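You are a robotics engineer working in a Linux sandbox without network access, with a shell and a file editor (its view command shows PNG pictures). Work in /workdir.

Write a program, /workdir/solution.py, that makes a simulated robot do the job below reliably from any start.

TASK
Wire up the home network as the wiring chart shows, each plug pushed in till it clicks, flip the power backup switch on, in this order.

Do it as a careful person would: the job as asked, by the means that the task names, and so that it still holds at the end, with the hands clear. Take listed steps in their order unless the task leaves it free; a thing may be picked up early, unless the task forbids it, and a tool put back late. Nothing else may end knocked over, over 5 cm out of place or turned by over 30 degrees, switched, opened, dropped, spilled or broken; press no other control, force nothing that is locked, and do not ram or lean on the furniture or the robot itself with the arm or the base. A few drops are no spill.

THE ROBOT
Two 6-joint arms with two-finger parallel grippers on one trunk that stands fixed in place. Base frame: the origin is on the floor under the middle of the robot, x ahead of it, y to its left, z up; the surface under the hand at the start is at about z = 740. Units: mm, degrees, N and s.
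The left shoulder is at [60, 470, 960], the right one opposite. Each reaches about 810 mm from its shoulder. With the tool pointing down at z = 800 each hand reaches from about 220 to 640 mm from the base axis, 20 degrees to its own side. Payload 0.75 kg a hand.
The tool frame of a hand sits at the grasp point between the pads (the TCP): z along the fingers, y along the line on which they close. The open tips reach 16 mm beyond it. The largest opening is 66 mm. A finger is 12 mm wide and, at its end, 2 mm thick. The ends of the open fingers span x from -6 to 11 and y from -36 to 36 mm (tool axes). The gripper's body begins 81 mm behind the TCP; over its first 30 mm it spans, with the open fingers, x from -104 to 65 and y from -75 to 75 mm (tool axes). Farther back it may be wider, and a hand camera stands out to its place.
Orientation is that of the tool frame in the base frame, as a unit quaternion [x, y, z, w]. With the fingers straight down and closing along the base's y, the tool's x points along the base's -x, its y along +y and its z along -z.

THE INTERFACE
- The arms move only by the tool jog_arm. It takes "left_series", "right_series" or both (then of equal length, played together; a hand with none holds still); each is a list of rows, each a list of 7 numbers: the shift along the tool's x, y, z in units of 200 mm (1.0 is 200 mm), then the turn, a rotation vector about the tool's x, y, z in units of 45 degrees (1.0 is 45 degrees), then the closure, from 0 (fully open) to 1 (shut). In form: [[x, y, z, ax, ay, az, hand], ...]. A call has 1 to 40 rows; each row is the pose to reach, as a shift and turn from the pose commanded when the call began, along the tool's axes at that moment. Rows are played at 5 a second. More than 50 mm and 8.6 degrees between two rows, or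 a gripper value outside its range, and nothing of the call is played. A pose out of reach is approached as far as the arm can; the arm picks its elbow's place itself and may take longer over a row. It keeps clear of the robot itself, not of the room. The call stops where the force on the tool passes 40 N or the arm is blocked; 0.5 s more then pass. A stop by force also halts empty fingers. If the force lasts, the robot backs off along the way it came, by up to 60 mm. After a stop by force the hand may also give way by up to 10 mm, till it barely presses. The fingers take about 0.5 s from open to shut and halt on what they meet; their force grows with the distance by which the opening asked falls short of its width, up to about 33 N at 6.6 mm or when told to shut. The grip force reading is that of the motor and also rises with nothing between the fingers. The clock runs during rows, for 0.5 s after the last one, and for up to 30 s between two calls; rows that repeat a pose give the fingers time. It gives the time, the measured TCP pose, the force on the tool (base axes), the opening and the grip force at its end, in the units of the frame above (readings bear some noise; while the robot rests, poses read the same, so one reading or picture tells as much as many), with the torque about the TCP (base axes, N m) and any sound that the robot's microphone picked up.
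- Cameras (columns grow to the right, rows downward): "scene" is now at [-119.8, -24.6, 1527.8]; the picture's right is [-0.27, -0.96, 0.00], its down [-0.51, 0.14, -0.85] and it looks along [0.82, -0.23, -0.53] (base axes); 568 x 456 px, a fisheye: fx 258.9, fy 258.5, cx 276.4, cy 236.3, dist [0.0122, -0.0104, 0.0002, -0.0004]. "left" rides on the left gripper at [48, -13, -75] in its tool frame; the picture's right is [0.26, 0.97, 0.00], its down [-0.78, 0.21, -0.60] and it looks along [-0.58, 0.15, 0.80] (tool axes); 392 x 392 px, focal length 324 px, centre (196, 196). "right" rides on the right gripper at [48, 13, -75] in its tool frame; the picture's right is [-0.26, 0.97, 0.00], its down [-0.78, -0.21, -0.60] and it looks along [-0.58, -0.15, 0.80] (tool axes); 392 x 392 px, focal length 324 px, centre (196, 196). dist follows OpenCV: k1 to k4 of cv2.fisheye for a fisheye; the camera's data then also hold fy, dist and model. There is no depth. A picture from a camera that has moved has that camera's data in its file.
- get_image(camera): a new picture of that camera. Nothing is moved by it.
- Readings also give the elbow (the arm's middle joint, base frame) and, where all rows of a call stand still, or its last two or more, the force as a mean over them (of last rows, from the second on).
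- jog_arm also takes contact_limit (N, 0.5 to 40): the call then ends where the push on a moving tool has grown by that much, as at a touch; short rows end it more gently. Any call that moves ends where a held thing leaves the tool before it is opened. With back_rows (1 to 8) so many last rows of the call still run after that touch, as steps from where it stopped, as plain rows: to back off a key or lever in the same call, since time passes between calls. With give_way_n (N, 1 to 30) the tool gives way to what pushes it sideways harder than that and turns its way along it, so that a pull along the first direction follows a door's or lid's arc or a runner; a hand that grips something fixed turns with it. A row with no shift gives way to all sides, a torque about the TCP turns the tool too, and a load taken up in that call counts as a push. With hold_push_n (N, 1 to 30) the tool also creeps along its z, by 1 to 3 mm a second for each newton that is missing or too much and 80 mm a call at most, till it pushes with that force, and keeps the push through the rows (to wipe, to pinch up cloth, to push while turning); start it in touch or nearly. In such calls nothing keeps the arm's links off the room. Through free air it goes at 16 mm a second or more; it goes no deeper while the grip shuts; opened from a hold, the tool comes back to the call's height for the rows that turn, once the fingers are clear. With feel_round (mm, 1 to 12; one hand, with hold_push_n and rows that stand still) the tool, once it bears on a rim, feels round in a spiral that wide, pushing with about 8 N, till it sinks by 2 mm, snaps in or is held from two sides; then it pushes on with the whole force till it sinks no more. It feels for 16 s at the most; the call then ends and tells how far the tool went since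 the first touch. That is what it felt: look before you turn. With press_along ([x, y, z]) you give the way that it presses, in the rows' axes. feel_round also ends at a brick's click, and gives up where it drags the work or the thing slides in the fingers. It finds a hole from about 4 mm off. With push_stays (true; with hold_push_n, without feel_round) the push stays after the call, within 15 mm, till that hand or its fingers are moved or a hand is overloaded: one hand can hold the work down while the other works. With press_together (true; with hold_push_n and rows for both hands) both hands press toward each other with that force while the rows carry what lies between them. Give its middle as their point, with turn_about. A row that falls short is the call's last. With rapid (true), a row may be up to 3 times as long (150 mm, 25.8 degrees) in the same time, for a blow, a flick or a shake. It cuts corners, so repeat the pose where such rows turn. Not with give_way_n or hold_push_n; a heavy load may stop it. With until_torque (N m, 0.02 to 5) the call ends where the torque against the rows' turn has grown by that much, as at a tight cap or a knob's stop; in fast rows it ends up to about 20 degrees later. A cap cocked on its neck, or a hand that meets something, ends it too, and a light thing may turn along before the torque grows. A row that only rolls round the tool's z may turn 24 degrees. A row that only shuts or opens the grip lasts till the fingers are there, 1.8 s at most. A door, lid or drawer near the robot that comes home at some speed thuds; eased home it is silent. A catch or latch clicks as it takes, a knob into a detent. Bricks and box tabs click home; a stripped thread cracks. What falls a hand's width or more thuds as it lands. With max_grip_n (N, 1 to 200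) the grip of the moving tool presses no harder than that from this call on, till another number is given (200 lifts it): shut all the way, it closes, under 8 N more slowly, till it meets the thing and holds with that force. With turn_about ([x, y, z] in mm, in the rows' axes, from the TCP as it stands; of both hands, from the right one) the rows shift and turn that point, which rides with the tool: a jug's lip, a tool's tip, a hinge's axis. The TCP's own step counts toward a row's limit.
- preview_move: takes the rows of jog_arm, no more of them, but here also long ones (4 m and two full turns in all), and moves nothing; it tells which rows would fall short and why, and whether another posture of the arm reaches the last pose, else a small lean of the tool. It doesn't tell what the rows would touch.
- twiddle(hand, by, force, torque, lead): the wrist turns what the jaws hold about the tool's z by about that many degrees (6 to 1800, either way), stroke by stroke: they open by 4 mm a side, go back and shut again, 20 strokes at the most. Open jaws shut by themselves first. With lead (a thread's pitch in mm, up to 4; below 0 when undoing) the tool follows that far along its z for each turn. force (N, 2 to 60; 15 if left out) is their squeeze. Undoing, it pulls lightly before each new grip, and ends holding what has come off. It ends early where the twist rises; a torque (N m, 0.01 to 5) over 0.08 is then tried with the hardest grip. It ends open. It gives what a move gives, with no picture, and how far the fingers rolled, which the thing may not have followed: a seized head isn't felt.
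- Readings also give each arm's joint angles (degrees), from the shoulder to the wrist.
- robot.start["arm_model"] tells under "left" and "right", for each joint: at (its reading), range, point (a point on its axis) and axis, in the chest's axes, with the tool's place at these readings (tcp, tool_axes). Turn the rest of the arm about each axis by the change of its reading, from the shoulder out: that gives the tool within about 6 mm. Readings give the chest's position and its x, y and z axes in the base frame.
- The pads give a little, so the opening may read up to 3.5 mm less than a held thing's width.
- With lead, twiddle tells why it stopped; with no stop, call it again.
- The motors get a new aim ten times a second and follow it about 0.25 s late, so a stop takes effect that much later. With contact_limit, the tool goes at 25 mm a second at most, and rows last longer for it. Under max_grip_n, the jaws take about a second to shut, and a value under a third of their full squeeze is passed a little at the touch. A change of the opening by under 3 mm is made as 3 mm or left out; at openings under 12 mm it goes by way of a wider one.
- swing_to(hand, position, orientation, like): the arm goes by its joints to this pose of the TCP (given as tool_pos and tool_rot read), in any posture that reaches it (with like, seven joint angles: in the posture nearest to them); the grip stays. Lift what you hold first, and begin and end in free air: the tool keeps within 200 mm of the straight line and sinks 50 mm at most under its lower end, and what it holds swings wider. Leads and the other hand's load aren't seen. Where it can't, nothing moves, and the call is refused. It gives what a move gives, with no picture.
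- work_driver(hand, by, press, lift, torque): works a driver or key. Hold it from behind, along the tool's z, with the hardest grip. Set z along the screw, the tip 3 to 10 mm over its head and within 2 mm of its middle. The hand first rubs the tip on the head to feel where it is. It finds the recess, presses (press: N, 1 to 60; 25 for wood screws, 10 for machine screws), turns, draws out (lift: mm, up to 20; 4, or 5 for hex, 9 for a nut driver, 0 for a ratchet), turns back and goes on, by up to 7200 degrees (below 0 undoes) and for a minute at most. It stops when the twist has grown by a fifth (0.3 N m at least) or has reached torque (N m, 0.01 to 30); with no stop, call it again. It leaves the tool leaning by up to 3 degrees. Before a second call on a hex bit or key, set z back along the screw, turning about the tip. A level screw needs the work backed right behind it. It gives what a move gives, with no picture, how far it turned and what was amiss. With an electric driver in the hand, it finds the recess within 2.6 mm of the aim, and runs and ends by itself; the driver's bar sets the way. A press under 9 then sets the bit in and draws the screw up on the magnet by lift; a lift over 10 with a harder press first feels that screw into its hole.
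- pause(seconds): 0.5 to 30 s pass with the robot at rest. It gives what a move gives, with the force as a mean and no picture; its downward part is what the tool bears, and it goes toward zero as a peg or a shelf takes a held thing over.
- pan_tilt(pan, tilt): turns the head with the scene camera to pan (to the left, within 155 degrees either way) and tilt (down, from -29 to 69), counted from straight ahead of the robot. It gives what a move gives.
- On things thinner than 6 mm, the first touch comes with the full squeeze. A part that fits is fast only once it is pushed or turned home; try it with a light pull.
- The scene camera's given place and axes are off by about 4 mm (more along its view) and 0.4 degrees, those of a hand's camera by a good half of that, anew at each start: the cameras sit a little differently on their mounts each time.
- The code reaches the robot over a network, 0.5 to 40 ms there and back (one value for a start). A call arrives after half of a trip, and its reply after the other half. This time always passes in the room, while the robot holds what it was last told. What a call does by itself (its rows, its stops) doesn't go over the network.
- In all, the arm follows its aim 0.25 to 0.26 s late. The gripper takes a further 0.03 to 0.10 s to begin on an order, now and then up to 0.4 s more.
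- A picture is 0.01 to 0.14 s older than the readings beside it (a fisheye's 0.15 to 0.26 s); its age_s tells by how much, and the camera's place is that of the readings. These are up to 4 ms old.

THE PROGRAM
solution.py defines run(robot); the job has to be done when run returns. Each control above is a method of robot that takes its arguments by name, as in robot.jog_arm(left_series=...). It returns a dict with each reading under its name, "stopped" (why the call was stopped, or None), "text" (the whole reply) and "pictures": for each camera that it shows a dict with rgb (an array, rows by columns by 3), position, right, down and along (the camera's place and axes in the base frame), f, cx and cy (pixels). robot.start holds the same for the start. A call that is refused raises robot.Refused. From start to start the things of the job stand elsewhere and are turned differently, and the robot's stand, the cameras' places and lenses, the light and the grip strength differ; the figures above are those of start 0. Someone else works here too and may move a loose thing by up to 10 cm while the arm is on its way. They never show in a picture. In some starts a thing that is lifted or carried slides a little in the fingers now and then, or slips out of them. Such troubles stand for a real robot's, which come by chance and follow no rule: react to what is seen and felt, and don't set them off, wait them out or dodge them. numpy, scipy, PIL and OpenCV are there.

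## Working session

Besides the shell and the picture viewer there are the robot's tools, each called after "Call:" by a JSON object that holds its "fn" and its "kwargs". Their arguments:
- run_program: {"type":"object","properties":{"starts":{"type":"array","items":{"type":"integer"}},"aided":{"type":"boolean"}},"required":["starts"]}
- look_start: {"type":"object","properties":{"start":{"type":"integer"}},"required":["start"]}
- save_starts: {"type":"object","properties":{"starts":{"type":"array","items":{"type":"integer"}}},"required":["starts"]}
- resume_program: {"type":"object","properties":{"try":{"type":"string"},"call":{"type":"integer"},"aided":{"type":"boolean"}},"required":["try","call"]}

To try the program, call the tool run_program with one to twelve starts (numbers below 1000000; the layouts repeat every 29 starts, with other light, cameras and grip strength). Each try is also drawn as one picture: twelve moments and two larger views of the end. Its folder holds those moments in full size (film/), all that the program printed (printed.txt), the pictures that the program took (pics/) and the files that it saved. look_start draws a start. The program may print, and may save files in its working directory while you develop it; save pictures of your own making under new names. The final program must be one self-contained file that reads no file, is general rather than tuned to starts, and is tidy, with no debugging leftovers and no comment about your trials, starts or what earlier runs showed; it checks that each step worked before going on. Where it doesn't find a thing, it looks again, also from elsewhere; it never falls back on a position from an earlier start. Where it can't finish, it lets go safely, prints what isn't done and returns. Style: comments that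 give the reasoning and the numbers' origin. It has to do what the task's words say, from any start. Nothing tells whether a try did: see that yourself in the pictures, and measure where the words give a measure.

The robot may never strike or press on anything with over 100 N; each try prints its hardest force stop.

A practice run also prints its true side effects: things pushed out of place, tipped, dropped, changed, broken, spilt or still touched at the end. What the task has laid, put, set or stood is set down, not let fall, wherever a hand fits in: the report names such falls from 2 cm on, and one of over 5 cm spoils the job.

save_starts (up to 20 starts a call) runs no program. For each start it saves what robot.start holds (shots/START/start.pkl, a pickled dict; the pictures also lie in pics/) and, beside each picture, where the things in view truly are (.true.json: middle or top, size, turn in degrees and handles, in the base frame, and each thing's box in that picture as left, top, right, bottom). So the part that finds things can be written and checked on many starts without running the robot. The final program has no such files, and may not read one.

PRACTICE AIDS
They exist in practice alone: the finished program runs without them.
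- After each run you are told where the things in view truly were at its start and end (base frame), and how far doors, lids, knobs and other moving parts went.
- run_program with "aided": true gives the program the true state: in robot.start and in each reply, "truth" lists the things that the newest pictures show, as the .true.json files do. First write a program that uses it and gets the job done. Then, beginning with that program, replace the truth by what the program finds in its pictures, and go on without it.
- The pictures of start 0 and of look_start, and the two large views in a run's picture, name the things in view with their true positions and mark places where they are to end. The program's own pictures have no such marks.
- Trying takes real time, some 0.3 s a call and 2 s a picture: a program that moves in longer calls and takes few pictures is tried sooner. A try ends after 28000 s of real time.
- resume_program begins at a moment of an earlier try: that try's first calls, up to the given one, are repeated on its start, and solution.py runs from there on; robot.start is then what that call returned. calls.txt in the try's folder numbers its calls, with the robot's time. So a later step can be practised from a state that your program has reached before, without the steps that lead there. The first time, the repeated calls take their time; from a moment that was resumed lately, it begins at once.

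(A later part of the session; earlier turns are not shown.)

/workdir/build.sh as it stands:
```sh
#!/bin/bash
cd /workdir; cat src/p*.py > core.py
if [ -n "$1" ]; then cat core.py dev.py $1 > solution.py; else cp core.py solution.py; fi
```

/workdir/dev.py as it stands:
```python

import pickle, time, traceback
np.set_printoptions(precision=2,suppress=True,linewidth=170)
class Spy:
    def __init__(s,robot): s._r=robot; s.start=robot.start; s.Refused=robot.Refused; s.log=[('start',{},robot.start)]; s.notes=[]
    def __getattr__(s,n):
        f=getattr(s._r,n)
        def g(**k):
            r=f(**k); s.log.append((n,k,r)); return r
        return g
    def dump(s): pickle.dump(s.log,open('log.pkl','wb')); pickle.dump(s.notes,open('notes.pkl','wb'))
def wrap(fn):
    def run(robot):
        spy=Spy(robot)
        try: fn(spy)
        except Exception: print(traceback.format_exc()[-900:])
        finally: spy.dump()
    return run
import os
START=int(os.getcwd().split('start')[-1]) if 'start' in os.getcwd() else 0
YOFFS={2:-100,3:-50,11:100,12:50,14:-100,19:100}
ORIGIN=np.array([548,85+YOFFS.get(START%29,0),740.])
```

Call:
{"fn": "resume_program", "kwargs": {"try": "047_start2435", "call": 1088, "aided": true}}

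```text
start 2435: the program ran to its end; ended at 1617 s after 15 calls; force stops 0; side effects: none; picture: runs/049_start2435/film.png
truly, at the start (base frame, mm): yellow network lead middle [395.0, 77.0, 743.0]; yellow network plug middle [526.0, 105.0, 746.0], turned -91.0 degrees; yellow network plug middle [526.0, 43.0, 746.0], turned -91.0 degrees; orange power lead middle [396.0, -76.0, 743.0]; orange power plug middle [458.0, 1.0, 746.0], turned -56.0 degrees; orange power plug middle [492.0, -50.0, 746.0], turned -56.0 degrees; black power lead middle [332.0, 167.0, 743.0]; black power plug middle [428.0, 192.0, 746.0], turned -94.0 degrees; black power plug middle [424.0, 130.0, 746.0], turned -94.0 degrees; blue network lead middle [336.0, -208.0, 745.0]; blue network plug middle [446.0, -218.0, 747.0], turned -109.0 degrees; blue network plug middle [421.0, -278.0, 746.0], turned -114.0 degrees; purple usb lead middle [411.0, -429.0, 743.0]; purple usb plug middle [495.0, -360.0, 745.0], turned -67.0 degrees; green audio lead middle [325.0, -190.0, 746.0]; green audio plug middle [400.0, -95.0, 746.0], turned -54.0 degrees
truly, at the end (base frame, mm): yellow network lead middle [425.0, 153.0, 763.0]; yellow network plug middle [535.0, 8.0, 779.0], turned -92.0 degrees; orange power lead middle [442.0, 202.0, 767.0]; orange power plug middle [534.0, 170.0, 780.0], turned 90.0 degrees; black power lead middle [441.0, 85.0, 765.0]; black power plug middle [534.0, 51.0, 780.0], turned -90.0 degrees; blue network lead middle [433.0, -91.0, 761.0]; blue network plug middle [535.0, -37.0, 780.0], turned -90.0 degrees; purple usb lead middle [434.0, -252.0, 762.0]; purple usb plug middle [533.0, -315.0, 779.0], turned -90.0 degrees; green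 audio lead middle [427.0, -321.0, 763.0]; green audio plug middle [536.0, -407.0, 780.0], turned 90.0 degrees; blue tape gun middle [412.0, 514.0, 769.0], turned 10.0 degrees; network card middle [484.0, -712.0, 778.0], turned -90.0 degrees; graphics card middle [540.0, -714.0, 782.0], turned -90.0 degrees; disk drive middle [588.0, -715.0, 786.0], turned -90.0 degrees
truly, parts that move: brown carton back bottom flap turns from 90 (shut) to 0 (open) degrees: 0 at the start, 0 to 0 on the way, 0 at the end; brown carton back wall turns from 90 (shut) to 0 (open) degrees: 178 at the start, 178 to 178 on the way, 178 at the end
2435 yel+0.5 yel-0.5 ora+0.0 ora+0.0 bla+0.0 bla+0.0 blu-0.5 blu-0.5 pur+0.5 pur-0.5 gre+0.0 gre+0.0
```

Call:
{"fn": "resume_program", "kwargs": {"try": "047_start2432", "call": 1280, "aided": true}}

```text
start 2432: the program ran to its end; ended at 1836 s after 15 calls; force stops 2, the hardest at 40 N; side effects: none; picture: runs/050_start2432/film.png
truly, at the start (base frame, mm): yellow network lead middle [364.0, 298.0, 743.0]; yellow network plug middle [498.0, 313.0, 746.0], turned -97.0 degrees; yellow network plug middle [490.0, 251.0, 746.0], turned -97.0 degrees; orange power lead middle [376.0, 92.0, 743.0]; orange power plug middle [472.0, 111.0, 746.0], turned -97.0 degrees; black power lead middle [426.0, 465.0, 743.0]; black power plug middle [508.0, 408.0, 746.0], turned -107.0 degrees; blue network lead middle [275.0, -55.0, 743.0]; blue network plug middle [381.0, -22.0, 746.0], turned -89.0 degrees; blue network plug middle [381.0, -84.0, 747.0], turned -90.0 degrees; purple usb lead middle [357.0, -341.0, 743.0]; purple usb plug middle [450.0, -286.0, 745.0], turned -76.0 degrees; purple usb plug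 middle [465.0, -346.0, 745.0], turned -76.0 degrees; green audio lead middle [385.0, -103.0, 743.0]; green audio plug middle [487.0, -38.0, 745.0], turned -73.0 degrees; green audio plug middle [506.0, -97.0, 745.0], turned -72.0 degrees
truly, at the end (base frame, mm): yellow network lead middle [427.0, 248.0, 759.0]; yellow network plug middle [535.0, 107.0, 780.0], turned -90.0 degrees; orange power lead middle [442.0, 306.0, 766.0]; black power lead middle [441.0, 186.0, 765.0]; black power plug middle [534.0, 151.0, 779.0], turned -90.0 degrees; blue network lead middle [433.0, 11.0, 761.0]; blue network plug middle [535.0, 63.0, 780.0], turned -90.0 degrees; blue network plug middle [535.0, -46.0, 780.0], turned -90.0 degrees; purple usb lead middle [434.0, -152.0, 761.0]; purple usb plug middle [533.0, -215.0, 780.0], turned -90.0 degrees; green audio lead middle [427.0, -220.0, 761.0]; green audio plug middle [536.0, -134.0, 780.0], turned -90.0 degrees; green audio plug middle [536.0, -307.0, 780.0], turned -90.0 degrees; blue tape gun middle [412.0, 614.0, 769.0], turned 10.0 degrees; network card middle [484.0, -612.0, 778.0], turned -90.0 degrees; graphics card middle [540.0, -614.0, 782.0], turned -90.0 degrees
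truly, parts that move: power backup switch turns from -11 (shut) to 11 (open) degrees: 11 at the start, 11 to 11 on the way, 11 at the end
2432 yel+0.5 yel-0.5 ora+0.0 ora+0.0 bla+0.0 bla+0.0 blu-0.5 blu-0.5 pur-0.5 pur-0.5 gre+0.0 gre+0.0
```

```bash
cd /workdir && ./build.sh && cmp solution.py final_047.py && cmp solution.py runs/047_start2430/solution.py && echo restored
```

```text
restored
```

Call:
{"fn": "run_program", "kwargs": {"starts": [2442,2443,2444,2445,2446,2447,2448,2449,2450], "aided": false}}

```text
start 2442: the program ran to its end; ended at 1559 s after 1077 calls; force stops 0; side effects: none; picture: runs/051_start2442/film.png
truly, at the start (base frame, mm): yellow network lead middle [324.0, 202.0, 743.0]; yellow network plug middle [441.0, 268.0, 746.0], turned -74.0 degrees; yellow network plug middle [458.0, 208.0, 746.0], turned -74.0 degrees; orange power lead middle [431.0, 59.0, 743.0]; orange power plug middle [495.0, 134.0, 746.0], turned -58.0 degrees; orange power plug middle [528.0, 81.0, 746.0], turned -58.0 degrees; black power lead middle [405.0, 384.0, 743.0]; black power plug middle [473.0, 457.0, 746.0], turned -61.0 degrees; black power plug middle [503.0, 402.0, 746.0], turned -61.0 degrees; blue network lead middle [282.0, -44.0, 743.0]; blue network plug middle [392.0, -25.0, 746.0], turned -97.0 degrees; blue network plug middle [382.0, -90.0, 749.0], turned -98.0 degrees; purple usb lead middle [306.0, -294.0, 743.0]; purple usb plug middle [413.0, -277.0, 745.0], turned -98.0 degrees; purple usb plug middle [405.0, -338.0, 745.0], turned -98.0 degrees; green audio lead middle [393.0, -136.0, 743.0]
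truly, at the end (base frame, mm): yellow network lead middle [426.0, 249.0, 759.0]; orange power lead middle [442.0, 306.0, 767.0]; orange power plug middle [534.0, 270.0, 780.0], turned -90.0 degrees; black power lead middle [441.0, 187.0, 765.0]; blue network lead middle [433.0, 9.0, 761.0]; purple usb lead middle [434.0, -152.0, 761.0]; green audio lead middle [428.0, -221.0, 760.0]; power backup switch middle [606.0, 245.0, 811.0], turned to 11.0 degrees (shut -11.0, open 11.0); memory module middle [400.0, -615.0, 769.0], turned -90.0 degrees; memory module middle [444.0, -615.0, 769.0], turned -90.0 degrees; blue tape gun middle [412.0, 614.0, 769.0], turned 10.0 degrees; network card middle [484.0, -612.0, 778.0], turned -90.0 degrees; graphics card middle [540.0, -614.0, 782.0], turned -90.0 degrees; slotted foam holder middle [518.0, -615.0, 754.0], turned -90.0 degrees; disk drive middle [588.0, -615.0, 786.0], turned -90.0 degrees
truly, parts that move: power backup switch turns from -11 (shut) to 11 (open) degrees: -11 at the start, -11 to 11 on the way, 11 at the end
All is wired, and the switch is on.

start 2443: the program ran to its end; ended at 1608 s after 1134 calls; force stops 0; side effects: none; picture: runs/051_start2443/film.png
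truly, at the start (base frame, mm): yellow network lead middle [376.0, 318.0, 743.0]; yellow network plug middle [503.0, 276.0, 746.0], turned -120.0 degrees; yellow network plug middle [472.0, 222.0, 746.0], turned -118.0 degrees; orange power lead middle [322.0, 87.0, 745.0]; orange power plug middle [413.0, 126.0, 746.0], turned -86.0 degrees; orange power plug middle [419.0, 63.0, 746.0], turned -85.0 degrees; black power lead middle [300.0, 279.0, 744.0]; black power plug middle [383.0, 333.0, 746.0], turned -82.0 degrees; black power plug middle [402.0, 241.0, 746.0], turned -95.0 degrees; blue network lead middle [413.0, -137.0, 743.0]; blue network plug middle [520.0, -110.0, 746.0], turned -93.0 degrees; blue network plug middle [517.0, -172.0, 746.0], turned -92.0 degrees; purple usb lead middle [256.0, -278.0, 743.0]; purple usb plug middle [361.0, -251.0, 745.0], turned -92.0 degrees; green audio lead middle [362.0, 32.0, 743.0]; green audio plug middle [474.0, -14.0, 745.0], turned -127.0 degrees
truly, at the end (base frame, mm): yellow network lead middle [427.0, 248.0, 758.0]; orange power lead middle [442.0, 306.0, 766.0]; orange power plug middle [534.0, 270.0, 780.0], turned -89.0 degrees; black power lead middle [441.0, 186.0, 765.0]; blue network lead middle [433.0, 9.0, 761.0]; purple usb lead middle [434.0, -152.0, 762.0]; green audio lead middle [427.0, -221.0, 761.0]; power backup switch middle [606.0, 245.0, 811.0], turned to 11.0 degrees (shut -11.0, open 11.0); memory module middle [400.0, -615.0, 769.0], turned -90.0 degrees; memory module middle [444.0, -615.0, 769.0], turned -90.0 degrees; blue tape gun middle [412.0, 614.0, 769.0], turned 10.0 degrees; network card middle [484.0, -612.0, 778.0], turned -90.0 degrees; graphics card middle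 [540.0, -614.0, 782.0], turned -90.0 degrees; slotted foam holder middle [518.0, -615.0, 754.0], turned -90.0 degrees; disk drive middle [588.0, -615.0, 786.0], turned -90.0 degrees
truly, parts that move: power backup switch turns from -11 (shut) to 11 (open) degrees: -11 at the start, -11 to 11 on the way, 11 at the end
All is wired, and the switch is on.

start 2444: the program ran to its end; ended at 1531 s after 1065 calls; force stops 0; side effects: none; picture: runs/051_start2444/film.png
truly, at the start (base frame, mm): yellow network lead middle [346.0, 201.0, 743.0]; yellow network plug middle [477.0, 234.0, 746.0], turned -89.0 degrees; yellow network plug middle [477.0, 172.0, 746.0], turned -89.0 degrees; orange power lead middle [373.0, 55.0, 743.0]; orange power plug middle [463.0, 96.0, 746.0], turned -83.0 degrees; orange power plug middle [470.0, 35.0, 746.0], turned -83.0 degrees; black power lead middle [336.0, 399.0, 743.0]; black power plug middle [431.0, 425.0, 746.0], turned -93.0 degrees; black power plug middle [428.0, 363.0, 746.0], turned -93.0 degrees; blue network lead middle [301.0, -115.0, 743.0]; blue network plug middle [411.0, -105.0, 746.0], turned -101.0 degrees; blue network plug middle [398.0, -166.0, 746.0], turned -101.0 degrees; purple usb lead middle [315.0, -260.0, 743.0]; purple usb plug middle [424.0, -259.0, 745.0], turned -106.0 degrees; purple usb plug middle [407.0, -319.0, 745.0], turned -106.0 degrees; green audio lead middle [395.0, -74.0, 743.0]
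truly, at the end (base frame, mm): yellow network lead middle [427.0, 248.0, 758.0]; orange power lead middle [442.0, 306.0, 764.0]; orange power plug middle [534.0, 270.0, 780.0], turned -90.0 degrees; black power lead middle [441.0, 186.0, 764.0]; blue network lead middle [433.0, 8.0, 761.0]; purple usb lead middle [434.0, -152.0, 762.0]; green audio lead middle [436.0, -197.0, 761.0]; power backup switch middle [606.0, 245.0, 811.0], turned to 11.0 degrees (shut -11.0, open 11.0); memory module middle [400.0, -615.0, 769.0], turned -90.0 degrees; blue tape gun middle [412.0, 614.0, 769.0], turned 10.0 degrees; memory module middle [444.0, -615.0, 769.0], turned -90.0 degrees; network card middle [484.0, -612.0, 778.0], turned -90.0 degrees; graphics card middle [540.0, -614.0, 782.0], turned -90.0 degrees; slotted foam holder middle [518.0, -615.0, 754.0], turned -90.0 degrees; disk drive middle [588.0, -615.0, 786.0], turned -90.0 degrees; disk drive middle [634.0, -615.0, 786.0], turned -90.0 degrees
truly, parts that move: power backup switch turns from -11 (shut) to 11 (open) degrees: -11 at the start, -11 to 11 on the way, 11 at the end
All is wired, and the switch is on.

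start 2445: the program ran to its end; ended at 1557 s after 1089 calls; force stops 0; side effects: none; picture: runs/051_start2445/film.png
truly, at the start (base frame, mm): yellow network lead middle [306.0, 147.0, 743.0]; yellow network plug middle [420.0, 219.0, 746.0], turned -71.0 degrees; yellow network plug middle [440.0, 160.0, 746.0], turned -71.0 degrees; orange power lead middle [406.0, 29.0, 743.0]; orange power plug middle [474.0, 100.0, 746.0], turned -62.0 degrees; orange power plug middle [503.0, 46.0, 746.0], turned -62.0 degrees; black power lead middle [433.0, 486.0, 743.0]; black power plug middle [498.0, 410.0, 746.0], turned -121.0 degrees; blue network lead middle [324.0, -141.0, 743.0]; blue network plug middle [434.0, -138.0, 746.0], turned -105.0 degrees; blue network plug middle [418.0, -198.0, 746.0], turned -106.0 degrees; purple usb lead middle [377.0, -228.0, 743.0]; purple usb plug middle [485.0, -238.0, 745.0], turned -112.0 degrees; purple usb plug middle [462.0, -296.0, 745.0], turned -112.0 degrees; green audio lead middle [388.0, -100.0, 746.0]; green audio plug middle [474.0, -21.0, 745.0], turned -56.0 degrees
truly, at the end (base frame, mm): yellow network lead middle [427.0, 248.0, 758.0]; orange power lead middle [442.0, 306.0, 765.0]; orange power plug middle [534.0, 270.0, 779.0], turned -90.0 degrees; black power lead middle [441.0, 186.0, 764.0]; blue network lead middle [433.0, 9.0, 761.0]; purple usb lead middle [434.0, -153.0, 761.0]; green audio lead middle [428.0, -227.0, 762.0]; power backup switch middle [606.0, 245.0, 811.0], turned to 11.0 degrees (shut -11.0, open 11.0); memory module middle [400.0, -615.0, 769.0], turned -90.0 degrees; blue tape gun middle [412.0, 614.0, 769.0], turned 10.0 degrees; memory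 module middle [444.0, -615.0, 769.0], turned -90.0 degrees; network card middle [484.0, -612.0, 778.0], turned -90.0 degrees; graphics card middle [540.0, -614.0, 782.0], turned -90.0 degrees; slotted foam holder middle [518.0, -615.0, 754.0], turned -90.0 degrees; disk drive middle [588.0, -615.0, 786.0], turned -90.0 degrees; disk drive middle [634.0, -615.0, 786.0], turned -90.0 degrees
truly, parts that move: power backup switch turns from -11 (shut) to 11 (open) degrees: -11 at the start, -11 to 11 on the way, 11 at the end
All is wired, and the switch is on.

start 2446: the program ran to its end; ended at 1814 s after 1191 calls; force stops 0; side effects: none; picture: runs/051_start2446/film.png
truly, at the start (base frame, mm): yellow network lead middle [391.0, 148.0, 743.0]; yellow network plug middle [526.0, 162.0, 746.0], turned -98.0 degrees; yellow network plug middle [516.0, 100.0, 746.0], turned -96.0 degrees; orange power lead middle [333.0, 93.0, 745.0]; orange power plug middle [407.0, 163.0, 746.0], turned -65.0 degrees; orange power plug middle [434.0, 89.0, 746.0], turned -72.0 degrees; black power lead middle [395.0, 416.0, 743.0]; black power plug middle [494.0, 417.0, 746.0], turned -107.0 degrees; black power plug middle [476.0, 358.0, 746.0], turned -107.0 degrees; blue network lead middle [349.0, -155.0, 743.0]; blue network plug middle [459.0, -162.0, 746.0], turned -110.0 degrees; purple usb lead middle [418.0, -266.0, 743.0]; purple usb plug middle [523.0, -240.0, 745.0], turned -92.0 degrees; green audio lead middle [390.0, -16.0, 743.0]; green audio plug middle [511.0, -19.0, 745.0], turned -106.0 degrees; green audio plug middle [494.0, -78.0, 745.0], turned -106.0 degrees
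truly, at the end (base frame, mm): yellow network lead middle [427.0, 248.0, 759.0]; orange power lead middle [441.0, 307.0, 765.0]; orange power plug middle [534.0, 270.0, 779.0], turned -90.0 degrees; black power lead middle [441.0, 186.0, 766.0]; blue network lead middle [433.0, 9.0, 761.0]; purple usb lead middle [434.0, -152.0, 762.0]; green audio lead middle [428.0, -220.0, 760.0]; power backup switch middle [606.0, 245.0, 811.0], turned to 11.0 degrees (shut -11.0, open 11.0); memory module middle [400.0, -615.0, 769.0], turned -90.0 degrees; memory module middle [444.0, -615.0, 769.0], turned -90.0 degrees; blue tape gun middle [412.0, 614.0, 769.0], turned 10.0 degrees; network card middle [484.0, -612.0, 778.0], turned -90.0 degrees; graphics card middle [540.0, -614.0, 782.0], turned -90.0 degrees; slotted foam holder middle [518.0, -615.0, 754.0], turned -90.0 degrees; disk drive middle [588.0, -615.0, 786.0], turned -90.0 degrees; disk drive middle [634.0, -615.0, 786.0], turned -90.0 degrees
truly, parts that move: power backup switch turns from -11 (shut) to 11 (open) degrees: -11 at the start, -11 to 11 on the way, 11 at the end
green lead: something stiff is in the fingers' way
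All is wired, and the switch is on.

start 2447: the program ran to its end; ended at 1731 s after 1146 calls; force stops 0; side effects: none; picture: runs/051_start2447/film.png
truly, at the start (base frame, mm): yellow network lead middle [316.0, 356.0, 743.0]; yellow network plug middle [451.0, 356.0, 746.0], turned -101.0 degrees; yellow network plug middle [437.0, 296.0, 746.0], turned -104.0 degrees; orange power lead middle [328.0, 133.0, 747.0]; orange power plug middle [427.0, 169.0, 746.0], turned -53.0 degrees; black power lead middle [428.0, 418.0, 743.0]; black power plug middle [500.0, 486.0, 746.0], turned -65.0 degrees; black power plug middle [527.0, 430.0, 746.0], turned -65.0 degrees; blue network lead middle [333.0, -9.0, 743.0]; blue network plug middle [444.0, -4.0, 746.0], turned -104.0 degrees; blue network plug middle [429.0, -65.0, 746.0], turned -104.0 degrees; purple usb lead middle [412.0, -163.0, 743.0]; purple usb plug middle [519.0, -144.0, 745.0], turned -97.0 degrees; purple usb plug middle [512.0, -206.0, 745.0], turned -97.0 degrees; green audio lead middle [327.0, 136.0, 743.0]; green audio plug middle [430.0, 72.0, 745.0], turned -106.0 degrees
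truly, at the end (base frame, mm): yellow network lead middle [427.0, 349.0, 758.0]; orange power lead middle [442.0, 406.0, 765.0]; orange power plug middle [534.0, 370.0, 779.0], turned -90.0 degrees; black power lead middle [442.0, 285.0, 765.0]; blue network lead middle [432.0, 114.0, 770.0]; purple usb lead middle [434.0, -52.0, 762.0]; green audio lead middle [490.0, -108.0, 775.0]; power backup switch middle [606.0, 345.0, 811.0], turned to 11.0 degrees (shut -11.0, open 11.0); memory module middle [400.0, -515.0, 769.0], turned -90.0 degrees; memory module middle [444.0, -515.0, 769.0], turned -90.0 degrees; network card middle [484.0, -512.0, 778.0], turned -90.0 degrees; graphics card middle [540.0, -514.0, 782.0], turned -90.0 degrees; slotted foam holder middle [518.0, -515.0, 754.0], turned -90.0 degrees; disk drive middle [588.0, -515.0, 786.0], turned -90.0 degrees; disk drive middle [634.0, -515.0, 786.0], turned -90.0 degrees; blue tape gun middle [412.0, 714.0, 769.0], turned 10.0 degrees
truly, parts that move: power backup switch turns from -11 (shut) to 11 (open) degrees: -11 at the start, -11 to 11 on the way, 11 at the end
green lead: something stiff is in the fingers' way
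All is wired, and the switch is on.

start 2448: the program ran to its end; ended at 1503 s after 1025 calls; force stops 0; side effects: none; picture: runs/051_start2448/film.png
truly, at the start (base frame, mm): yellow network lead middle [387.0, 196.0, 743.0]; orange power lead middle [327.0, 141.0, 745.0]; orange power plug middle [403.0, 204.0, 746.0], turned -68.0 degrees; orange power plug middle [427.0, 141.0, 746.0], turned -73.0 degrees; black power lead middle [376.0, 424.0, 743.0]; black power plug middle [473.0, 446.0, 746.0], turned -95.0 degrees; black power plug middle [467.0, 385.0, 746.0], turned -95.0 degrees; blue network lead middle [293.0, -59.0, 743.0]; blue network plug middle [403.0, -68.0, 746.0], turned -111.0 degrees; blue network plug middle [381.0, -126.0, 746.0], turned -111.0 degrees; purple usb lead middle [372.0, -267.0, 743.0]; purple usb plug middle [458.0, -202.0, 745.0], turned -69.0 degrees; purple usb plug middle [480.0, -260.0, 745.0], turned -69.0 degrees; green audio lead middle [349.0, 26.0, 743.0]; green audio plug middle [460.0, 74.0, 745.0], turned -81.0 degrees; green audio plug middle [469.0, 12.0, 745.0], turned -81.0 degrees
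truly, at the end (base frame, mm): yellow network lead middle [427.0, 298.0, 758.0]; orange power lead middle [443.0, 356.0, 762.0]; orange power plug middle [534.0, 320.0, 780.0], turned -90.0 degrees; black power lead middle [442.0, 236.0, 765.0]; blue network lead middle [433.0, 60.0, 762.0]; purple usb lead middle [434.0, -103.0, 762.0]; green audio lead middle [428.0, -171.0, 760.0]; power backup switch middle [606.0, 295.0, 811.0], turned to 11.0 degrees (shut -11.0, open 11.0); memory module middle [400.0, -565.0, 769.0], turned -90.0 degrees; memory module middle [444.0, -565.0, 769.0], turned -90.0 degrees; network card middle [484.0, -562.0, 778.0], turned -90.0 degrees; graphics card middle [540.0, -564.0, 782.0], turned -90.0 degrees; slotted foam holder middle [518.0, -565.0, 754.0], turned -90.0 degrees; blue tape gun middle [412.0, 664.0, 769.0], turned 10.0 degrees; disk drive middle [588.0, -565.0, 786.0], turned -90.0 degrees; disk drive middle [634.0, -565.0, 786.0], turned -90.0 degrees
truly, parts that move: power backup switch turns from -11 (shut) to 11 (open) degrees: -11 at the start, -11 to 11 on the way, 11 at the end
All is wired, and the switch is on.

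start 2449: the program ran to its end; ended at 1550 s after 1069 calls; force stops 0; side effects: none; picture: runs/051_start2449/film.png
truly, at the start (base frame, mm): yellow network lead middle [316.0, 243.0, 744.0]; yellow network plug middle [439.0, 300.0, 746.0], turned -80.0 degrees; yellow network plug middle [449.0, 238.0, 746.0], turned -78.0 degrees; orange power lead middle [337.0, 165.0, 744.0]; orange power plug middle [433.0, 148.0, 746.0], turned -115.0 degrees; orange power plug middle [410.0, 103.0, 746.0], turned -111.0 degrees; black power lead middle [358.0, 418.0, 743.0]; black power plug middle [457.0, 414.0, 746.0], turned -111.0 degrees; black power plug middle [435.0, 356.0, 746.0], turned -111.0 degrees; blue network lead middle [370.0, -135.0, 743.0]; blue network plug middle [478.0, -109.0, 746.0], turned -93.0 degrees; blue network plug middle [474.0, -171.0, 746.0], turned -93.0 degrees; purple usb lead middle [341.0, -252.0, 743.0]; purple usb plug middle [450.0, -252.0, 745.0], turned -107.0 degrees; purple usb plug middle [432.0, -312.0, 745.0], turned -107.0 degrees; green audio lead middle [278.0, -8.0, 743.0]
truly, at the end (base frame, mm): yellow network lead middle [426.0, 247.0, 759.0]; orange power lead middle [441.0, 306.0, 767.0]; orange power plug middle [534.0, 270.0, 779.0], turned 90.0 degrees; black power lead middle [441.0, 186.0, 765.0]; blue network lead middle [433.0, 9.0, 761.0]; purple usb lead middle [434.0, -152.0, 762.0]; green audio lead middle [487.0, -207.0, 775.0]; power backup switch middle [606.0, 245.0, 811.0], turned to 11.0 degrees (shut -11.0, open 11.0); memory module middle [400.0, -615.0, 769.0], turned -90.0 degrees; memory module middle [444.0, -615.0, 769.0], turned -90.0 degrees;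 blue tape gun middle [412.0, 614.0, 769.0], turned 10.0 degrees; network card middle [484.0, -612.0, 778.0], turned -90.0 degrees; graphics card middle [540.0, -614.0, 782.0], turned -90.0 degrees; slotted foam holder middle [518.0, -615.0, 754.0], turned -90.0 degrees; disk drive middle [588.0, -615.0, 786.0], turned -90.0 degrees; disk drive middle [634.0, -615.0, 786.0], turned -90.0 degrees
truly, parts that move: power backup switch turns from -11 (shut) to 11 (open) degrees: -11 at the start, -11 to 11 on the way, 11 at the end
All is wired, and the switch is on.

start 2450: the program ran to its end; ended at 1470 s after 1025 calls; force stops 0; side effects: none; picture: runs/051_start2450/film.png
truly, at the start (base frame, mm): yellow network lead middle [366.0, 152.0, 743.0]; yellow network plug middle [501.0, 181.0, 746.0], turned -97.0 degrees; yellow network plug middle [492.0, 119.0, 746.0], turned -97.0 degrees; orange power lead middle [436.0, 98.0, 749.0]; orange power plug middle [498.0, 24.0, 746.0], turned -124.0 degrees; black power lead middle [294.0, 212.0, 743.0]; black power plug middle [377.0, 265.0, 746.0], turned -76.0 degrees; black power plug middle [393.0, 205.0, 746.0], turned -76.0 degrees; blue network lead middle [329.0, -226.0, 743.0]; blue network plug middle [436.0, -253.0, 746.0], turned -120.0 degrees; blue network plug middle [405.0, -306.0, 746.0], turned -120.0 degrees; purple usb lead middle [364.0, -437.0, 743.0]; purple usb plug middle [449.0, -369.0, 745.0], turned -68.0 degrees; purple usb plug middle [472.0, -427.0, 745.0], turned -68.0 degrees; green audio lead middle [268.0, -41.0, 743.0]; green audio plug middle [379.0, 8.0, 745.0], turned -81.0 degrees
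truly, at the end (base frame, mm): yellow network lead middle [427.0, 144.0, 759.0]; orange power lead middle [442.0, 202.0, 769.0]; orange power plug middle [534.0, 170.0, 779.0], turned -90.0 degrees; black power lead middle [441.0, 85.0, 765.0]; blue network lead middle [433.0, -91.0, 761.0]; purple usb lead middle [434.0, -253.0, 762.0]; green audio lead middle [479.0, -305.0, 772.0]; green audio plug middle [536.0, -407.0, 780.0], turned -90.0 degrees; power backup switch middle [606.0, 145.0, 811.0], turned to 11.0 degrees (shut -11.0, open 11.0); blue tape gun middle [412.0, 514.0, 769.0], turned 10.0 degrees; memory module middle [400.0, -715.0, 769.0], turned -90.0 degrees; memory module middle [444.0, -715.0, 769.0], turned -90.0 degrees; network card middle [484.0, -712.0, 778.0], turned -90.0 degrees; brown carton back bottom flap middle [289.0, 765.0, 751.0], turned to 0.0 degrees (shut 90.0, open 0.0); brown carton back wall middle [378.0, 765.0, 751.0], turned to 178.0 degrees (shut 90.0, open 0.0); graphics card middle [540.0, -714.0, 782.0], turned -90.0 degrees
truly, parts that move: power backup switch turns from -11 (shut) to 11 (open) degrees: -11 at the start, -11 to 11 on the way, 11 at the end; brown carton back bottom flap turns from 90 (shut) to 0 (open) degrees: 0 at the start, 0 to 0 on the way, 0 at the end; brown carton back wall turns from 90 (shut) to 0 (open) degrees: 178 at the start, 178 to 178 on the way, 178 at the end; brown carton back top flap turns from 90 (shut) to 0 (open) degrees: 0 at the start, 0 to 0 on the way, 0 at the end
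All is wired, and the switch is on.
```

Call:
{"fn": "run_program", "kwargs": {"starts": [2451,2452,2453,2454,2455,2456,2457,2458], "aided": false}}

```text
start 2451: the program ran to its end; ended at 1737 s after 1179 calls; force stops 0; side effects: none; picture: runs/052_start2451/film.png
truly, at the start (base frame, mm): yellow network lead middle [319.0, 229.0, 743.0]; yellow network plug middle [453.0, 240.0, 746.0], turned -98.0 degrees; yellow network plug middle [444.0, 179.0, 746.0], turned -98.0 degrees; orange power lead middle [340.0, 124.0, 745.0]; orange power plug middle [438.0, 110.0, 746.0], turned -115.0 degrees; orange power plug middle [411.0, 54.0, 746.0], turned -116.0 degrees; black power lead middle [367.0, 329.0, 743.0]; black power plug middle [456.0, 372.0, 746.0], turned -83.0 degrees; black power plug middle [464.0, 310.0, 746.0], turned -83.0 degrees; blue network lead middle [305.0, -191.0, 744.0]; blue network plug middle [384.0, -108.0, 746.0], turned -56.0 degrees; blue network plug middle [405.0, -163.0, 746.0], turned -54.0 degrees; purple usb lead middle [325.0, -264.0, 743.0]; purple usb plug middle [427.0, -229.0, 745.0], turned -88.0 degrees; purple usb plug middle [431.0, -288.0, 745.0], turned -86.0 degrees; green audio lead middle [391.0, 74.0, 743.0]
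truly, at the end (base frame, mm): yellow network lead middle [427.0, 249.0, 758.0]; orange power lead middle [442.0, 306.0, 766.0]; orange power plug middle [534.0, 270.0, 780.0], turned -90.0 degrees; black power lead middle [443.0, 182.0, 762.0]; blue network lead middle [433.0, 9.0, 761.0]; purple usb lead middle [434.0, -152.0, 762.0]; green audio lead middle [428.0, -221.0, 760.0]; power backup switch middle [606.0, 245.0, 811.0], turned to 11.0 degrees (shut -11.0, open 11.0); memory module middle [400.0, -615.0, 769.0], turned -90.0 degrees; memory module middle [444.0, -615.0, 769.0], turned -90.0 degrees; blue tape gun middle [412.0, 614.0, 769.0], turned 10.0 degrees; network card middle [484.0, -612.0, 778.0], turned -90.0 degrees; graphics card middle [540.0, -614.0, 782.0], turned -90.0 degrees; slotted foam holder middle [518.0, -615.0, 754.0], turned -90.0 degrees; disk drive middle [588.0, -615.0, 786.0], turned -90.0 degrees
truly, parts that move: power backup switch turns from -11 (shut) to 11 (open) degrees: -11 at the start, -11 to 11 on the way, 11 at the end
All is wired, and the switch is on.

start 2452: the program ran to its end; ended at 1953 s after 1285 calls; force stops 0; side effects: none; picture: runs/052_start2452/film.png
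truly, at the start (base frame, mm): yellow network lead middle [349.0, 262.0, 744.0]; yellow network plug middle [475.0, 287.0, 746.0], turned -95.0 degrees; yellow network plug middle [484.0, 229.0, 746.0], turned -93.0 degrees; orange power lead middle [435.0, 53.0, 743.0]; orange power plug middle [497.0, -27.0, 746.0], turned -92.0 degrees; black power lead middle [361.0, 337.0, 744.0]; black power plug middle [434.0, 406.0, 746.0], turned -64.0 degrees; black power plug middle [458.0, 349.0, 746.0], turned -64.0 degrees; blue network lead middle [271.0, -195.0, 744.0]; blue network plug middle [359.0, -120.0, 746.0], turned -60.0 degrees; blue network plug middle [359.0, -157.0, 747.0], turned -46.0 degrees; purple usb lead middle [311.0, -254.0, 744.0]; purple usb plug middle [420.0, -238.0, 745.0], turned -95.0 degrees; purple usb plug middle [408.0, -290.0, 745.0], turned -93.0 degrees; green audio lead middle [298.0, 37.0, 743.0]; green audio plug middle [418.0, 42.0, 746.0], turned -102.0 degrees
truly, at the end (base frame, mm): yellow network lead middle [427.0, 254.0, 758.0]; orange power lead middle [464.0, 349.0, 775.0]; orange power plug middle [534.0, 270.0, 780.0], turned -90.0 degrees; black power lead middle [476.0, 147.0, 772.0]; blue network lead middle [438.0, -14.0, 762.0]; purple usb lead middle [439.0, -129.0, 764.0]; green audio lead middle [428.0, -222.0, 761.0]; power backup switch middle [606.0, 245.0, 811.0], turned to 11.0 degrees (shut -11.0, open 11.0); memory module middle [400.0, -615.0, 769.0], turned -90.0 degrees; memory module middle [444.0, -615.0, 769.0], turned -90.0 degrees; network card middle [484.0, -612.0, 778.0], turned -90.0 degrees; blue tape gun middle [412.0, 614.0, 769.0], turned 10.0 degrees; graphics card middle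 [540.0, -614.0, 782.0], turned -90.0 degrees; slotted foam holder middle [518.0, -615.0, 754.0], turned -90.0 degrees; disk drive middle [588.0, -615.0, 786.0], turned -90.0 degrees; disk drive middle [634.0, -615.0, 786.0], turned -90.0 degrees
truly, parts that move: power backup switch turns from -11 (shut) to 11 (open) degrees: -11 at the start, -11 to 11 on the way, 11 at the end
black plug: the fingers closed to 14.1 mm on the plug
black plug: the fingers closed to 14.1 mm on the plug
All is wired, and the switch is on.

start 2453: the program ran to its end; ended at 1720 s after 1180 calls; force stops 1, the hardest at 40 N; side effects: none; picture: runs/052_start2453/film.png
truly, at the start (base frame, mm): yellow network lead middle [312.0, 169.0, 743.0]; yellow network plug middle [430.0, 235.0, 746.0], turned -74.0 degrees; yellow network plug middle [447.0, 175.0, 746.0], turned -75.0 degrees; orange power lead middle [369.0, 101.0, 743.0]; orange power plug middle [465.0, 125.0, 746.0], turned -94.0 degrees; orange power plug middle [460.0, 63.0, 746.0], turned -94.0 degrees; black power lead middle [419.0, 325.0, 743.0]; black power plug middle [515.0, 353.0, 746.0], turned -92.0 degrees; black power plug middle [513.0, 291.0, 746.0], turned -92.0 degrees; blue network lead middle [267.0, -134.0, 743.0]; blue network plug middle [367.0, -86.0, 746.0], turned -81.0 degrees; blue network plug middle [377.0, -147.0, 746.0], turned -81.0 degrees; purple usb lead middle [278.0, -296.0, 743.0]; purple usb plug middle [370.0, -239.0, 745.0], turned -75.0 degrees; purple usb plug middle [387.0, -298.0, 745.0], turned -75.0 degrees; green audio lead middle [387.0, -43.0, 743.0]
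truly, at the end (base frame, mm): yellow network lead middle [427.0, 249.0, 759.0]; orange power lead middle [441.0, 306.0, 765.0]; orange power plug middle [533.0, 270.0, 779.0], turned -90.0 degrees; black power lead middle [442.0, 186.0, 765.0]; blue network lead middle [433.0, 9.0, 761.0]; purple usb lead middle [434.0, -148.0, 763.0]; green audio lead middle [428.0, -212.0, 762.0]; power backup switch middle [606.0, 245.0, 811.0], turned to 11.0 degrees (shut -11.0, open 11.0); memory module middle [400.0, -615.0, 769.0], turned -90.0 degrees; memory module middle [444.0, -615.0, 769.0], turned -90.0 degrees; blue tape gun middle [412.0, 614.0, 769.0], turned 10.0 degrees; network card middle [484.0, -612.0, 778.0], turned -90.0 degrees; graphics card middle [540.0, -614.0, 782.0], turned -90.0 degrees; slotted foam holder middle [518.0, -615.0, 754.0], turned -90.0 degrees; disk drive middle [588.0, -615.0, 786.0], turned -90.0 degrees; disk drive middle [634.0, -615.0, 786.0], turned -90.0 degrees
truly, parts that move: power backup switch turns from -11 (shut) to 11 (open) degrees: -11 at the start, -11 to 11 on the way, 11 at the end
All is wired, and the switch is on.

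start 2454: the program ran to its end; ended at 1497 s after 1056 calls; force stops 0; side effects: none; picture: runs/052_start2454/film.png
truly, at the start (base frame, mm): yellow network lead middle [369.0, 235.0, 743.0]; yellow network plug middle [502.0, 213.0, 746.0], turned -113.0 degrees; yellow network plug middle [478.0, 155.0, 746.0], turned -113.0 degrees; orange power lead middle [390.0, 8.0, 744.0]; orange power plug middle [439.0, 86.0, 746.0], turned -53.0 degrees; orange power plug middle [491.0, 41.0, 746.0], turned -60.0 degrees; black power lead middle [373.0, 345.0, 743.0]; black power plug middle [446.0, 412.0, 746.0], turned -66.0 degrees; black power plug middle [472.0, 356.0, 746.0], turned -66.0 degrees; blue network lead middle [339.0, -147.0, 743.0]; blue network plug middle [450.0, -140.0, 746.0], turned -103.0 degrees; blue network plug middle [436.0, -201.0, 746.0], turned -103.0 degrees; purple usb lead middle [356.0, -255.0, 743.0]; purple usb plug middle [446.0, -316.0, 745.0], turned -107.0 degrees; green audio lead middle [326.0, -4.0, 743.0]; green audio plug middle [444.0, -30.0, 746.0], turned -117.0 degrees
truly, at the end (base frame, mm): yellow network lead middle [427.0, 248.0, 758.0]; orange power lead middle [442.0, 305.0, 764.0]; orange power plug middle [534.0, 270.0, 779.0], turned -90.0 degrees; black power lead middle [441.0, 185.0, 765.0]; blue network lead middle [433.0, 9.0, 761.0]; purple usb lead middle [434.0, -153.0, 762.0]; green audio lead middle [427.0, -221.0, 761.0]; power backup switch middle [606.0, 245.0, 811.0], turned to 11.0 degrees (shut -11.0, open 11.0); memory module middle [400.0, -615.0, 769.0], turned -90.0 degrees; blue tape gun middle [412.0, 614.0, 769.0], turned 10.0 degrees; memory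 module middle [444.0, -615.0, 769.0], turned -90.0 degrees; network card middle [484.0, -612.0, 778.0], turned -90.0 degrees; graphics card middle [540.0, -614.0, 782.0], turned -90.0 degrees; slotted foam holder middle [518.0, -615.0, 754.0], turned -90.0 degrees
truly, parts that move: power backup switch turns from -11 (shut) to 11 (open) degrees: -11 at the start, -11 to 11 on the way, 11 at the end
All is wired, and the switch is on.

start 2455: the program ran to its end; ended at 1582 s after 1079 calls; force stops 0; side effects: none; picture: runs/052_start2455/film.png
truly, at the start (base frame, mm): yellow network lead middle [354.0, 322.0, 743.0]; yellow network plug middle [489.0, 319.0, 746.0], turned -105.0 degrees; yellow network plug middle [473.0, 259.0, 746.0], turned -105.0 degrees; orange power lead middle [370.0, 131.0, 743.0]; orange power plug middle [428.0, 211.0, 746.0], turned -54.0 degrees; orange power plug middle [465.0, 161.0, 746.0], turned -54.0 degrees; black power lead middle [429.0, 503.0, 743.0]; black power plug middle [529.0, 505.0, 746.0], turned -70.0 degrees; blue network lead middle [367.0, -15.0, 743.0]; blue network plug middle [476.0, 2.0, 746.0], turned -98.0 degrees; blue network plug middle [468.0, -60.0, 746.0], turned -98.0 degrees; purple usb lead middle [278.0, -166.0, 743.0]; purple usb plug middle [377.0, -121.0, 745.0], turned -82.0 degrees; purple usb plug middle [386.0, -183.0, 745.0], turned -82.0 degrees; green audio lead middle [291.0, 68.0, 744.0]; green audio plug middle [389.0, 139.0, 746.0], turned -68.0 degrees
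truly, at the end (base frame, mm): yellow network lead middle [427.0, 348.0, 759.0]; orange power lead middle [442.0, 406.0, 765.0]; orange power plug middle [534.0, 370.0, 780.0], turned -90.0 degrees; black power lead middle [441.0, 286.0, 765.0]; blue network lead middle [433.0, 109.0, 761.0]; purple usb lead middle [434.0, -52.0, 762.0]; green audio lead middle [427.0, -121.0, 761.0]; power backup switch middle [606.0, 345.0, 811.0], turned to 11.0 degrees (shut -11.0, open 11.0); memory module middle [400.0, -515.0, 769.0], turned -90.0 degrees; memory module middle [444.0, -515.0, 769.0], turned -90.0 degrees; network card middle [484.0, -512.0, 778.0], turned -90.0 degrees; graphics card middle [540.0, -514.0, 782.0], turned -90.0 degrees; slotted foam holder middle [518.0, -515.0, 754.0], turned -90.0 degrees; disk drive middle [588.0, -515.0, 786.0], turned -90.0 degrees; disk drive middle [634.0, -515.0, 786.0], turned -90.0 degrees; blue tape gun middle [412.0, 714.0, 769.0], turned 10.0 degrees
truly, parts that move: power backup switch turns from -11 (shut) to 11 (open) degrees: -11 at the start, -11 to 11 on the way, 11 at the end
All is wired, and the switch is on.

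start 2456: the program ran to its end; ended at 2191 s after 1493 calls; force stops 2, the hardest at 40 N; side effects: none; picture: runs/052_start2456/film.png
truly, at the start (base frame, mm): yellow network lead middle [375.0, 198.0, 744.0]; yellow network plug middle [479.0, 283.0, 746.0], turned -61.0 degrees; yellow network plug middle [506.0, 228.0, 746.0], turned -69.0 degrees; orange power lead middle [344.0, 110.0, 744.0]; orange power plug middle [436.0, 119.0, 746.0], turned -106.0 degrees; orange power plug middle [435.0, 63.0, 746.0], turned -101.0 degrees; black power lead middle [310.0, 284.0, 743.0]; black power plug middle [380.0, 355.0, 746.0], turned -63.0 degrees; black power plug middle [408.0, 300.0, 746.0], turned -63.0 degrees; blue network lead middle [350.0, -123.0, 743.0]; blue network plug middle [456.0, -94.0, 746.0], turned -91.0 degrees; blue network plug middle [455.0, -156.0, 746.0], turned -91.0 degrees; purple usb lead middle [278.0, -271.0, 743.0]; purple usb plug middle [384.0, -248.0, 745.0], turned -94.0 degrees; purple usb plug middle [379.0, -310.0, 745.0], turned -94.0 degrees; green audio lead middle [384.0, 35.0, 743.0]
truly, at the end (base frame, mm): yellow network lead middle [428.0, 248.0, 757.0]; orange power lead middle [443.0, 307.0, 762.0]; orange power plug middle [534.0, 270.0, 780.0], turned -90.0 degrees; black power lead middle [441.0, 186.0, 766.0]; blue network lead middle [434.0, 11.0, 759.0]; purple usb lead middle [434.0, -153.0, 761.0]; green audio lead middle [430.0, -229.0, 763.0]; power backup switch middle [606.0, 245.0, 811.0], turned to 10.9 degrees (shut -11.0, open 11.0); memory module middle [400.0, -615.0, 769.0], turned -90.0 degrees; memory module middle [444.0, -615.0, 769.0], turned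 -90.0 degrees; blue tape gun middle [412.0, 614.0, 769.0], turned 10.0 degrees; network card middle [484.0, -612.0, 778.0], turned -90.0 degrees; graphics card middle [540.0, -614.0, 782.0], turned -90.0 degrees; slotted foam holder middle [518.0, -615.0, 754.0], turned -90.0 degrees; disk drive middle [588.0, -615.0, 786.0], turned -90.0 degrees
truly, parts that move: power backup switch turns from -11 (shut) to 11 (open) degrees: -11 at the start, -11 to 10.9 on the way, 10.9 at the end
green plug: the plug would not go in
green plug: the fingers closed to 13.2 mm on the plug
green plug: the fingers closed to 13.4 mm on the plug
green plug: the plug would not go in
green lead: the fingers closed to 0.0 mm on the cable
All is wired, and the switch is on.

start 2457: the program ran to its end; ended at 1576 s after 1074 calls; force stops 0; side effects: none; picture: runs/052_start2457/film.png
truly, at the start (base frame, mm): yellow network lead middle [385.0, 153.0, 743.0]; orange power lead middle [336.0, 171.0, 746.0]; orange power plug middle [426.0, 139.0, 746.0], turned -127.0 degrees; orange power plug middle [405.0, 103.0, 746.0], turned -116.0 degrees; black power lead middle [335.0, 332.0, 743.0]; black power plug middle [426.0, 372.0, 746.0], turned -85.0 degrees; black power plug middle [431.0, 310.0, 746.0], turned -85.0 degrees; blue network lead middle [413.0, -171.0, 743.0]; blue network plug middle [523.0, -170.0, 746.0], turned -106.0 degrees; blue network plug middle [506.0, -229.0, 746.0], turned -106.0 degrees; purple usb lead middle [329.0, -284.0, 743.0]; green audio lead middle [394.0, 1.0, 743.0]; green audio plug middle [487.0, 78.0, 745.0], turned -65.0 degrees; green audio plug middle [513.0, 22.0, 745.0], turned -65.0 degrees; power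 backup switch middle [606.0, 245.0, 811.0], turned to -11.0 degrees (shut -11.0, open 11.0)
truly, at the end (base frame, mm): yellow network lead middle [427.0, 248.0, 758.0]; orange power lead middle [443.0, 308.0, 764.0]; orange power plug middle [534.0, 270.0, 780.0], turned -90.0 degrees; black power lead middle [441.0, 185.0, 764.0]; blue network lead middle [433.0, 8.0, 761.0]; purple usb lead middle [434.0, -152.0, 762.0]; green audio lead middle [427.0, -221.0, 761.0]; power backup switch middle [606.0, 245.0, 811.0], turned to 11.0 degrees (shut -11.0, open 11.0); memory module middle [400.0, -615.0, 769.0], turned -90.0 degrees; memory module middle [444.0, -615.0, 769.0], turned -90.0 degrees; blue tape gun middle [412.0, 614.0, 769.0], turned 10.0 degrees; network card middle [484.0, -612.0, 778.0], turned -90.0 degrees; graphics card middle [540.0, -614.0, 782.0], turned -90.0 degrees; slotted foam holder middle [518.0, -615.0, 754.0], turned -90.0 degrees; disk drive middle [588.0, -615.0, 786.0], turned -90.0 degrees; disk drive middle [634.0, -615.0, 786.0], turned -90.0 degrees
truly, parts that move: power backup switch turns from -11 (shut) to 11 (open) degrees: -11 at the start, -11 to 11 on the way, 11 at the end
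orange plug: the plug is no longer where it was
All is wired, and the switch is on.

start 2458: the program ran to its end; ended at 1606 s after 1101 calls; force stops 0; side effects: none; picture: runs/052_start2458/film.png
truly, at the start (base frame, mm): yellow network lead middle [392.0, 290.0, 744.0]; yellow network plug middle [526.0, 297.0, 746.0], turned -100.0 degrees; yellow network plug middle [516.0, 236.0, 746.0], turned -100.0 degrees; orange power lead middle [345.0, 111.0, 743.0]; orange power plug middle [443.0, 126.0, 746.0], turned -99.0 degrees; orange power plug middle [433.0, 65.0, 746.0], turned -99.0 degrees; black power lead middle [314.0, 343.0, 743.0]; black power plug middle [413.0, 345.0, 746.0], turned -107.0 degrees; black power plug middle [395.0, 286.0, 746.0], turned -107.0 degrees; blue network lead middle [381.0, -205.0, 743.0]; blue network plug middle [482.0, -161.0, 746.0], turned -83.0 degrees; blue network plug middle [490.0, -223.0, 746.0], turned -84.0 degrees; purple usb lead middle [305.0, -280.0, 743.0]; purple usb plug middle [410.0, -277.0, 745.0], turned -106.0 degrees; purple usb plug middle [405.0, -314.0, 745.0], turned -93.0 degrees; green audio lead middle [335.0, -21.0, 743.0]
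truly, at the end (base frame, mm): yellow network lead middle [427.0, 249.0, 759.0]; orange power lead middle [442.0, 305.0, 766.0]; orange power plug middle [534.0, 270.0, 780.0], turned -90.0 degrees; black power lead middle [441.0, 186.0, 765.0]; blue network lead middle [433.0, 9.0, 761.0]; purple usb lead middle [434.0, -152.0, 762.0]; green audio lead middle [430.0, -212.0, 769.0]; power backup switch middle [606.0, 245.0, 811.0], turned to 11.0 degrees (shut -11.0, open 11.0); memory module middle [400.0, -615.0, 769.0], turned -90.0 degrees; memory module middle [444.0, -615.0, 769.0], turned -90.0 degrees; blue tape gun middle [412.0, 614.0, 769.0], turned 10.0 degrees; network card middle [484.0, -612.0, 778.0], turned -90.0 degrees; graphics card middle [540.0, -614.0, 782.0], turned -90.0 degrees; slotted foam holder middle [518.0, -615.0, 754.0], turned -90.0 degrees; disk drive middle [588.0, -615.0, 786.0], turned -90.0 degrees; disk drive middle [634.0, -615.0, 786.0], turned -90.0 degrees
truly, parts that move: power backup switch turns from -11 (shut) to 11 (open) degrees: -11 at the start, -11 to 11 on the way, 11 at the end
All is wired, and the switch is on.
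```

```bash
cd /workdir && python t67.py '05[12]' && python -c "
import cv2
a=cv2.imread('v/a.png');cv2.imwrite('v/a.png',cv2.resize(a,None,fx=.8,fy=.8,interpolation=cv2.INTER_AREA))"
```

```text
(no output)
```

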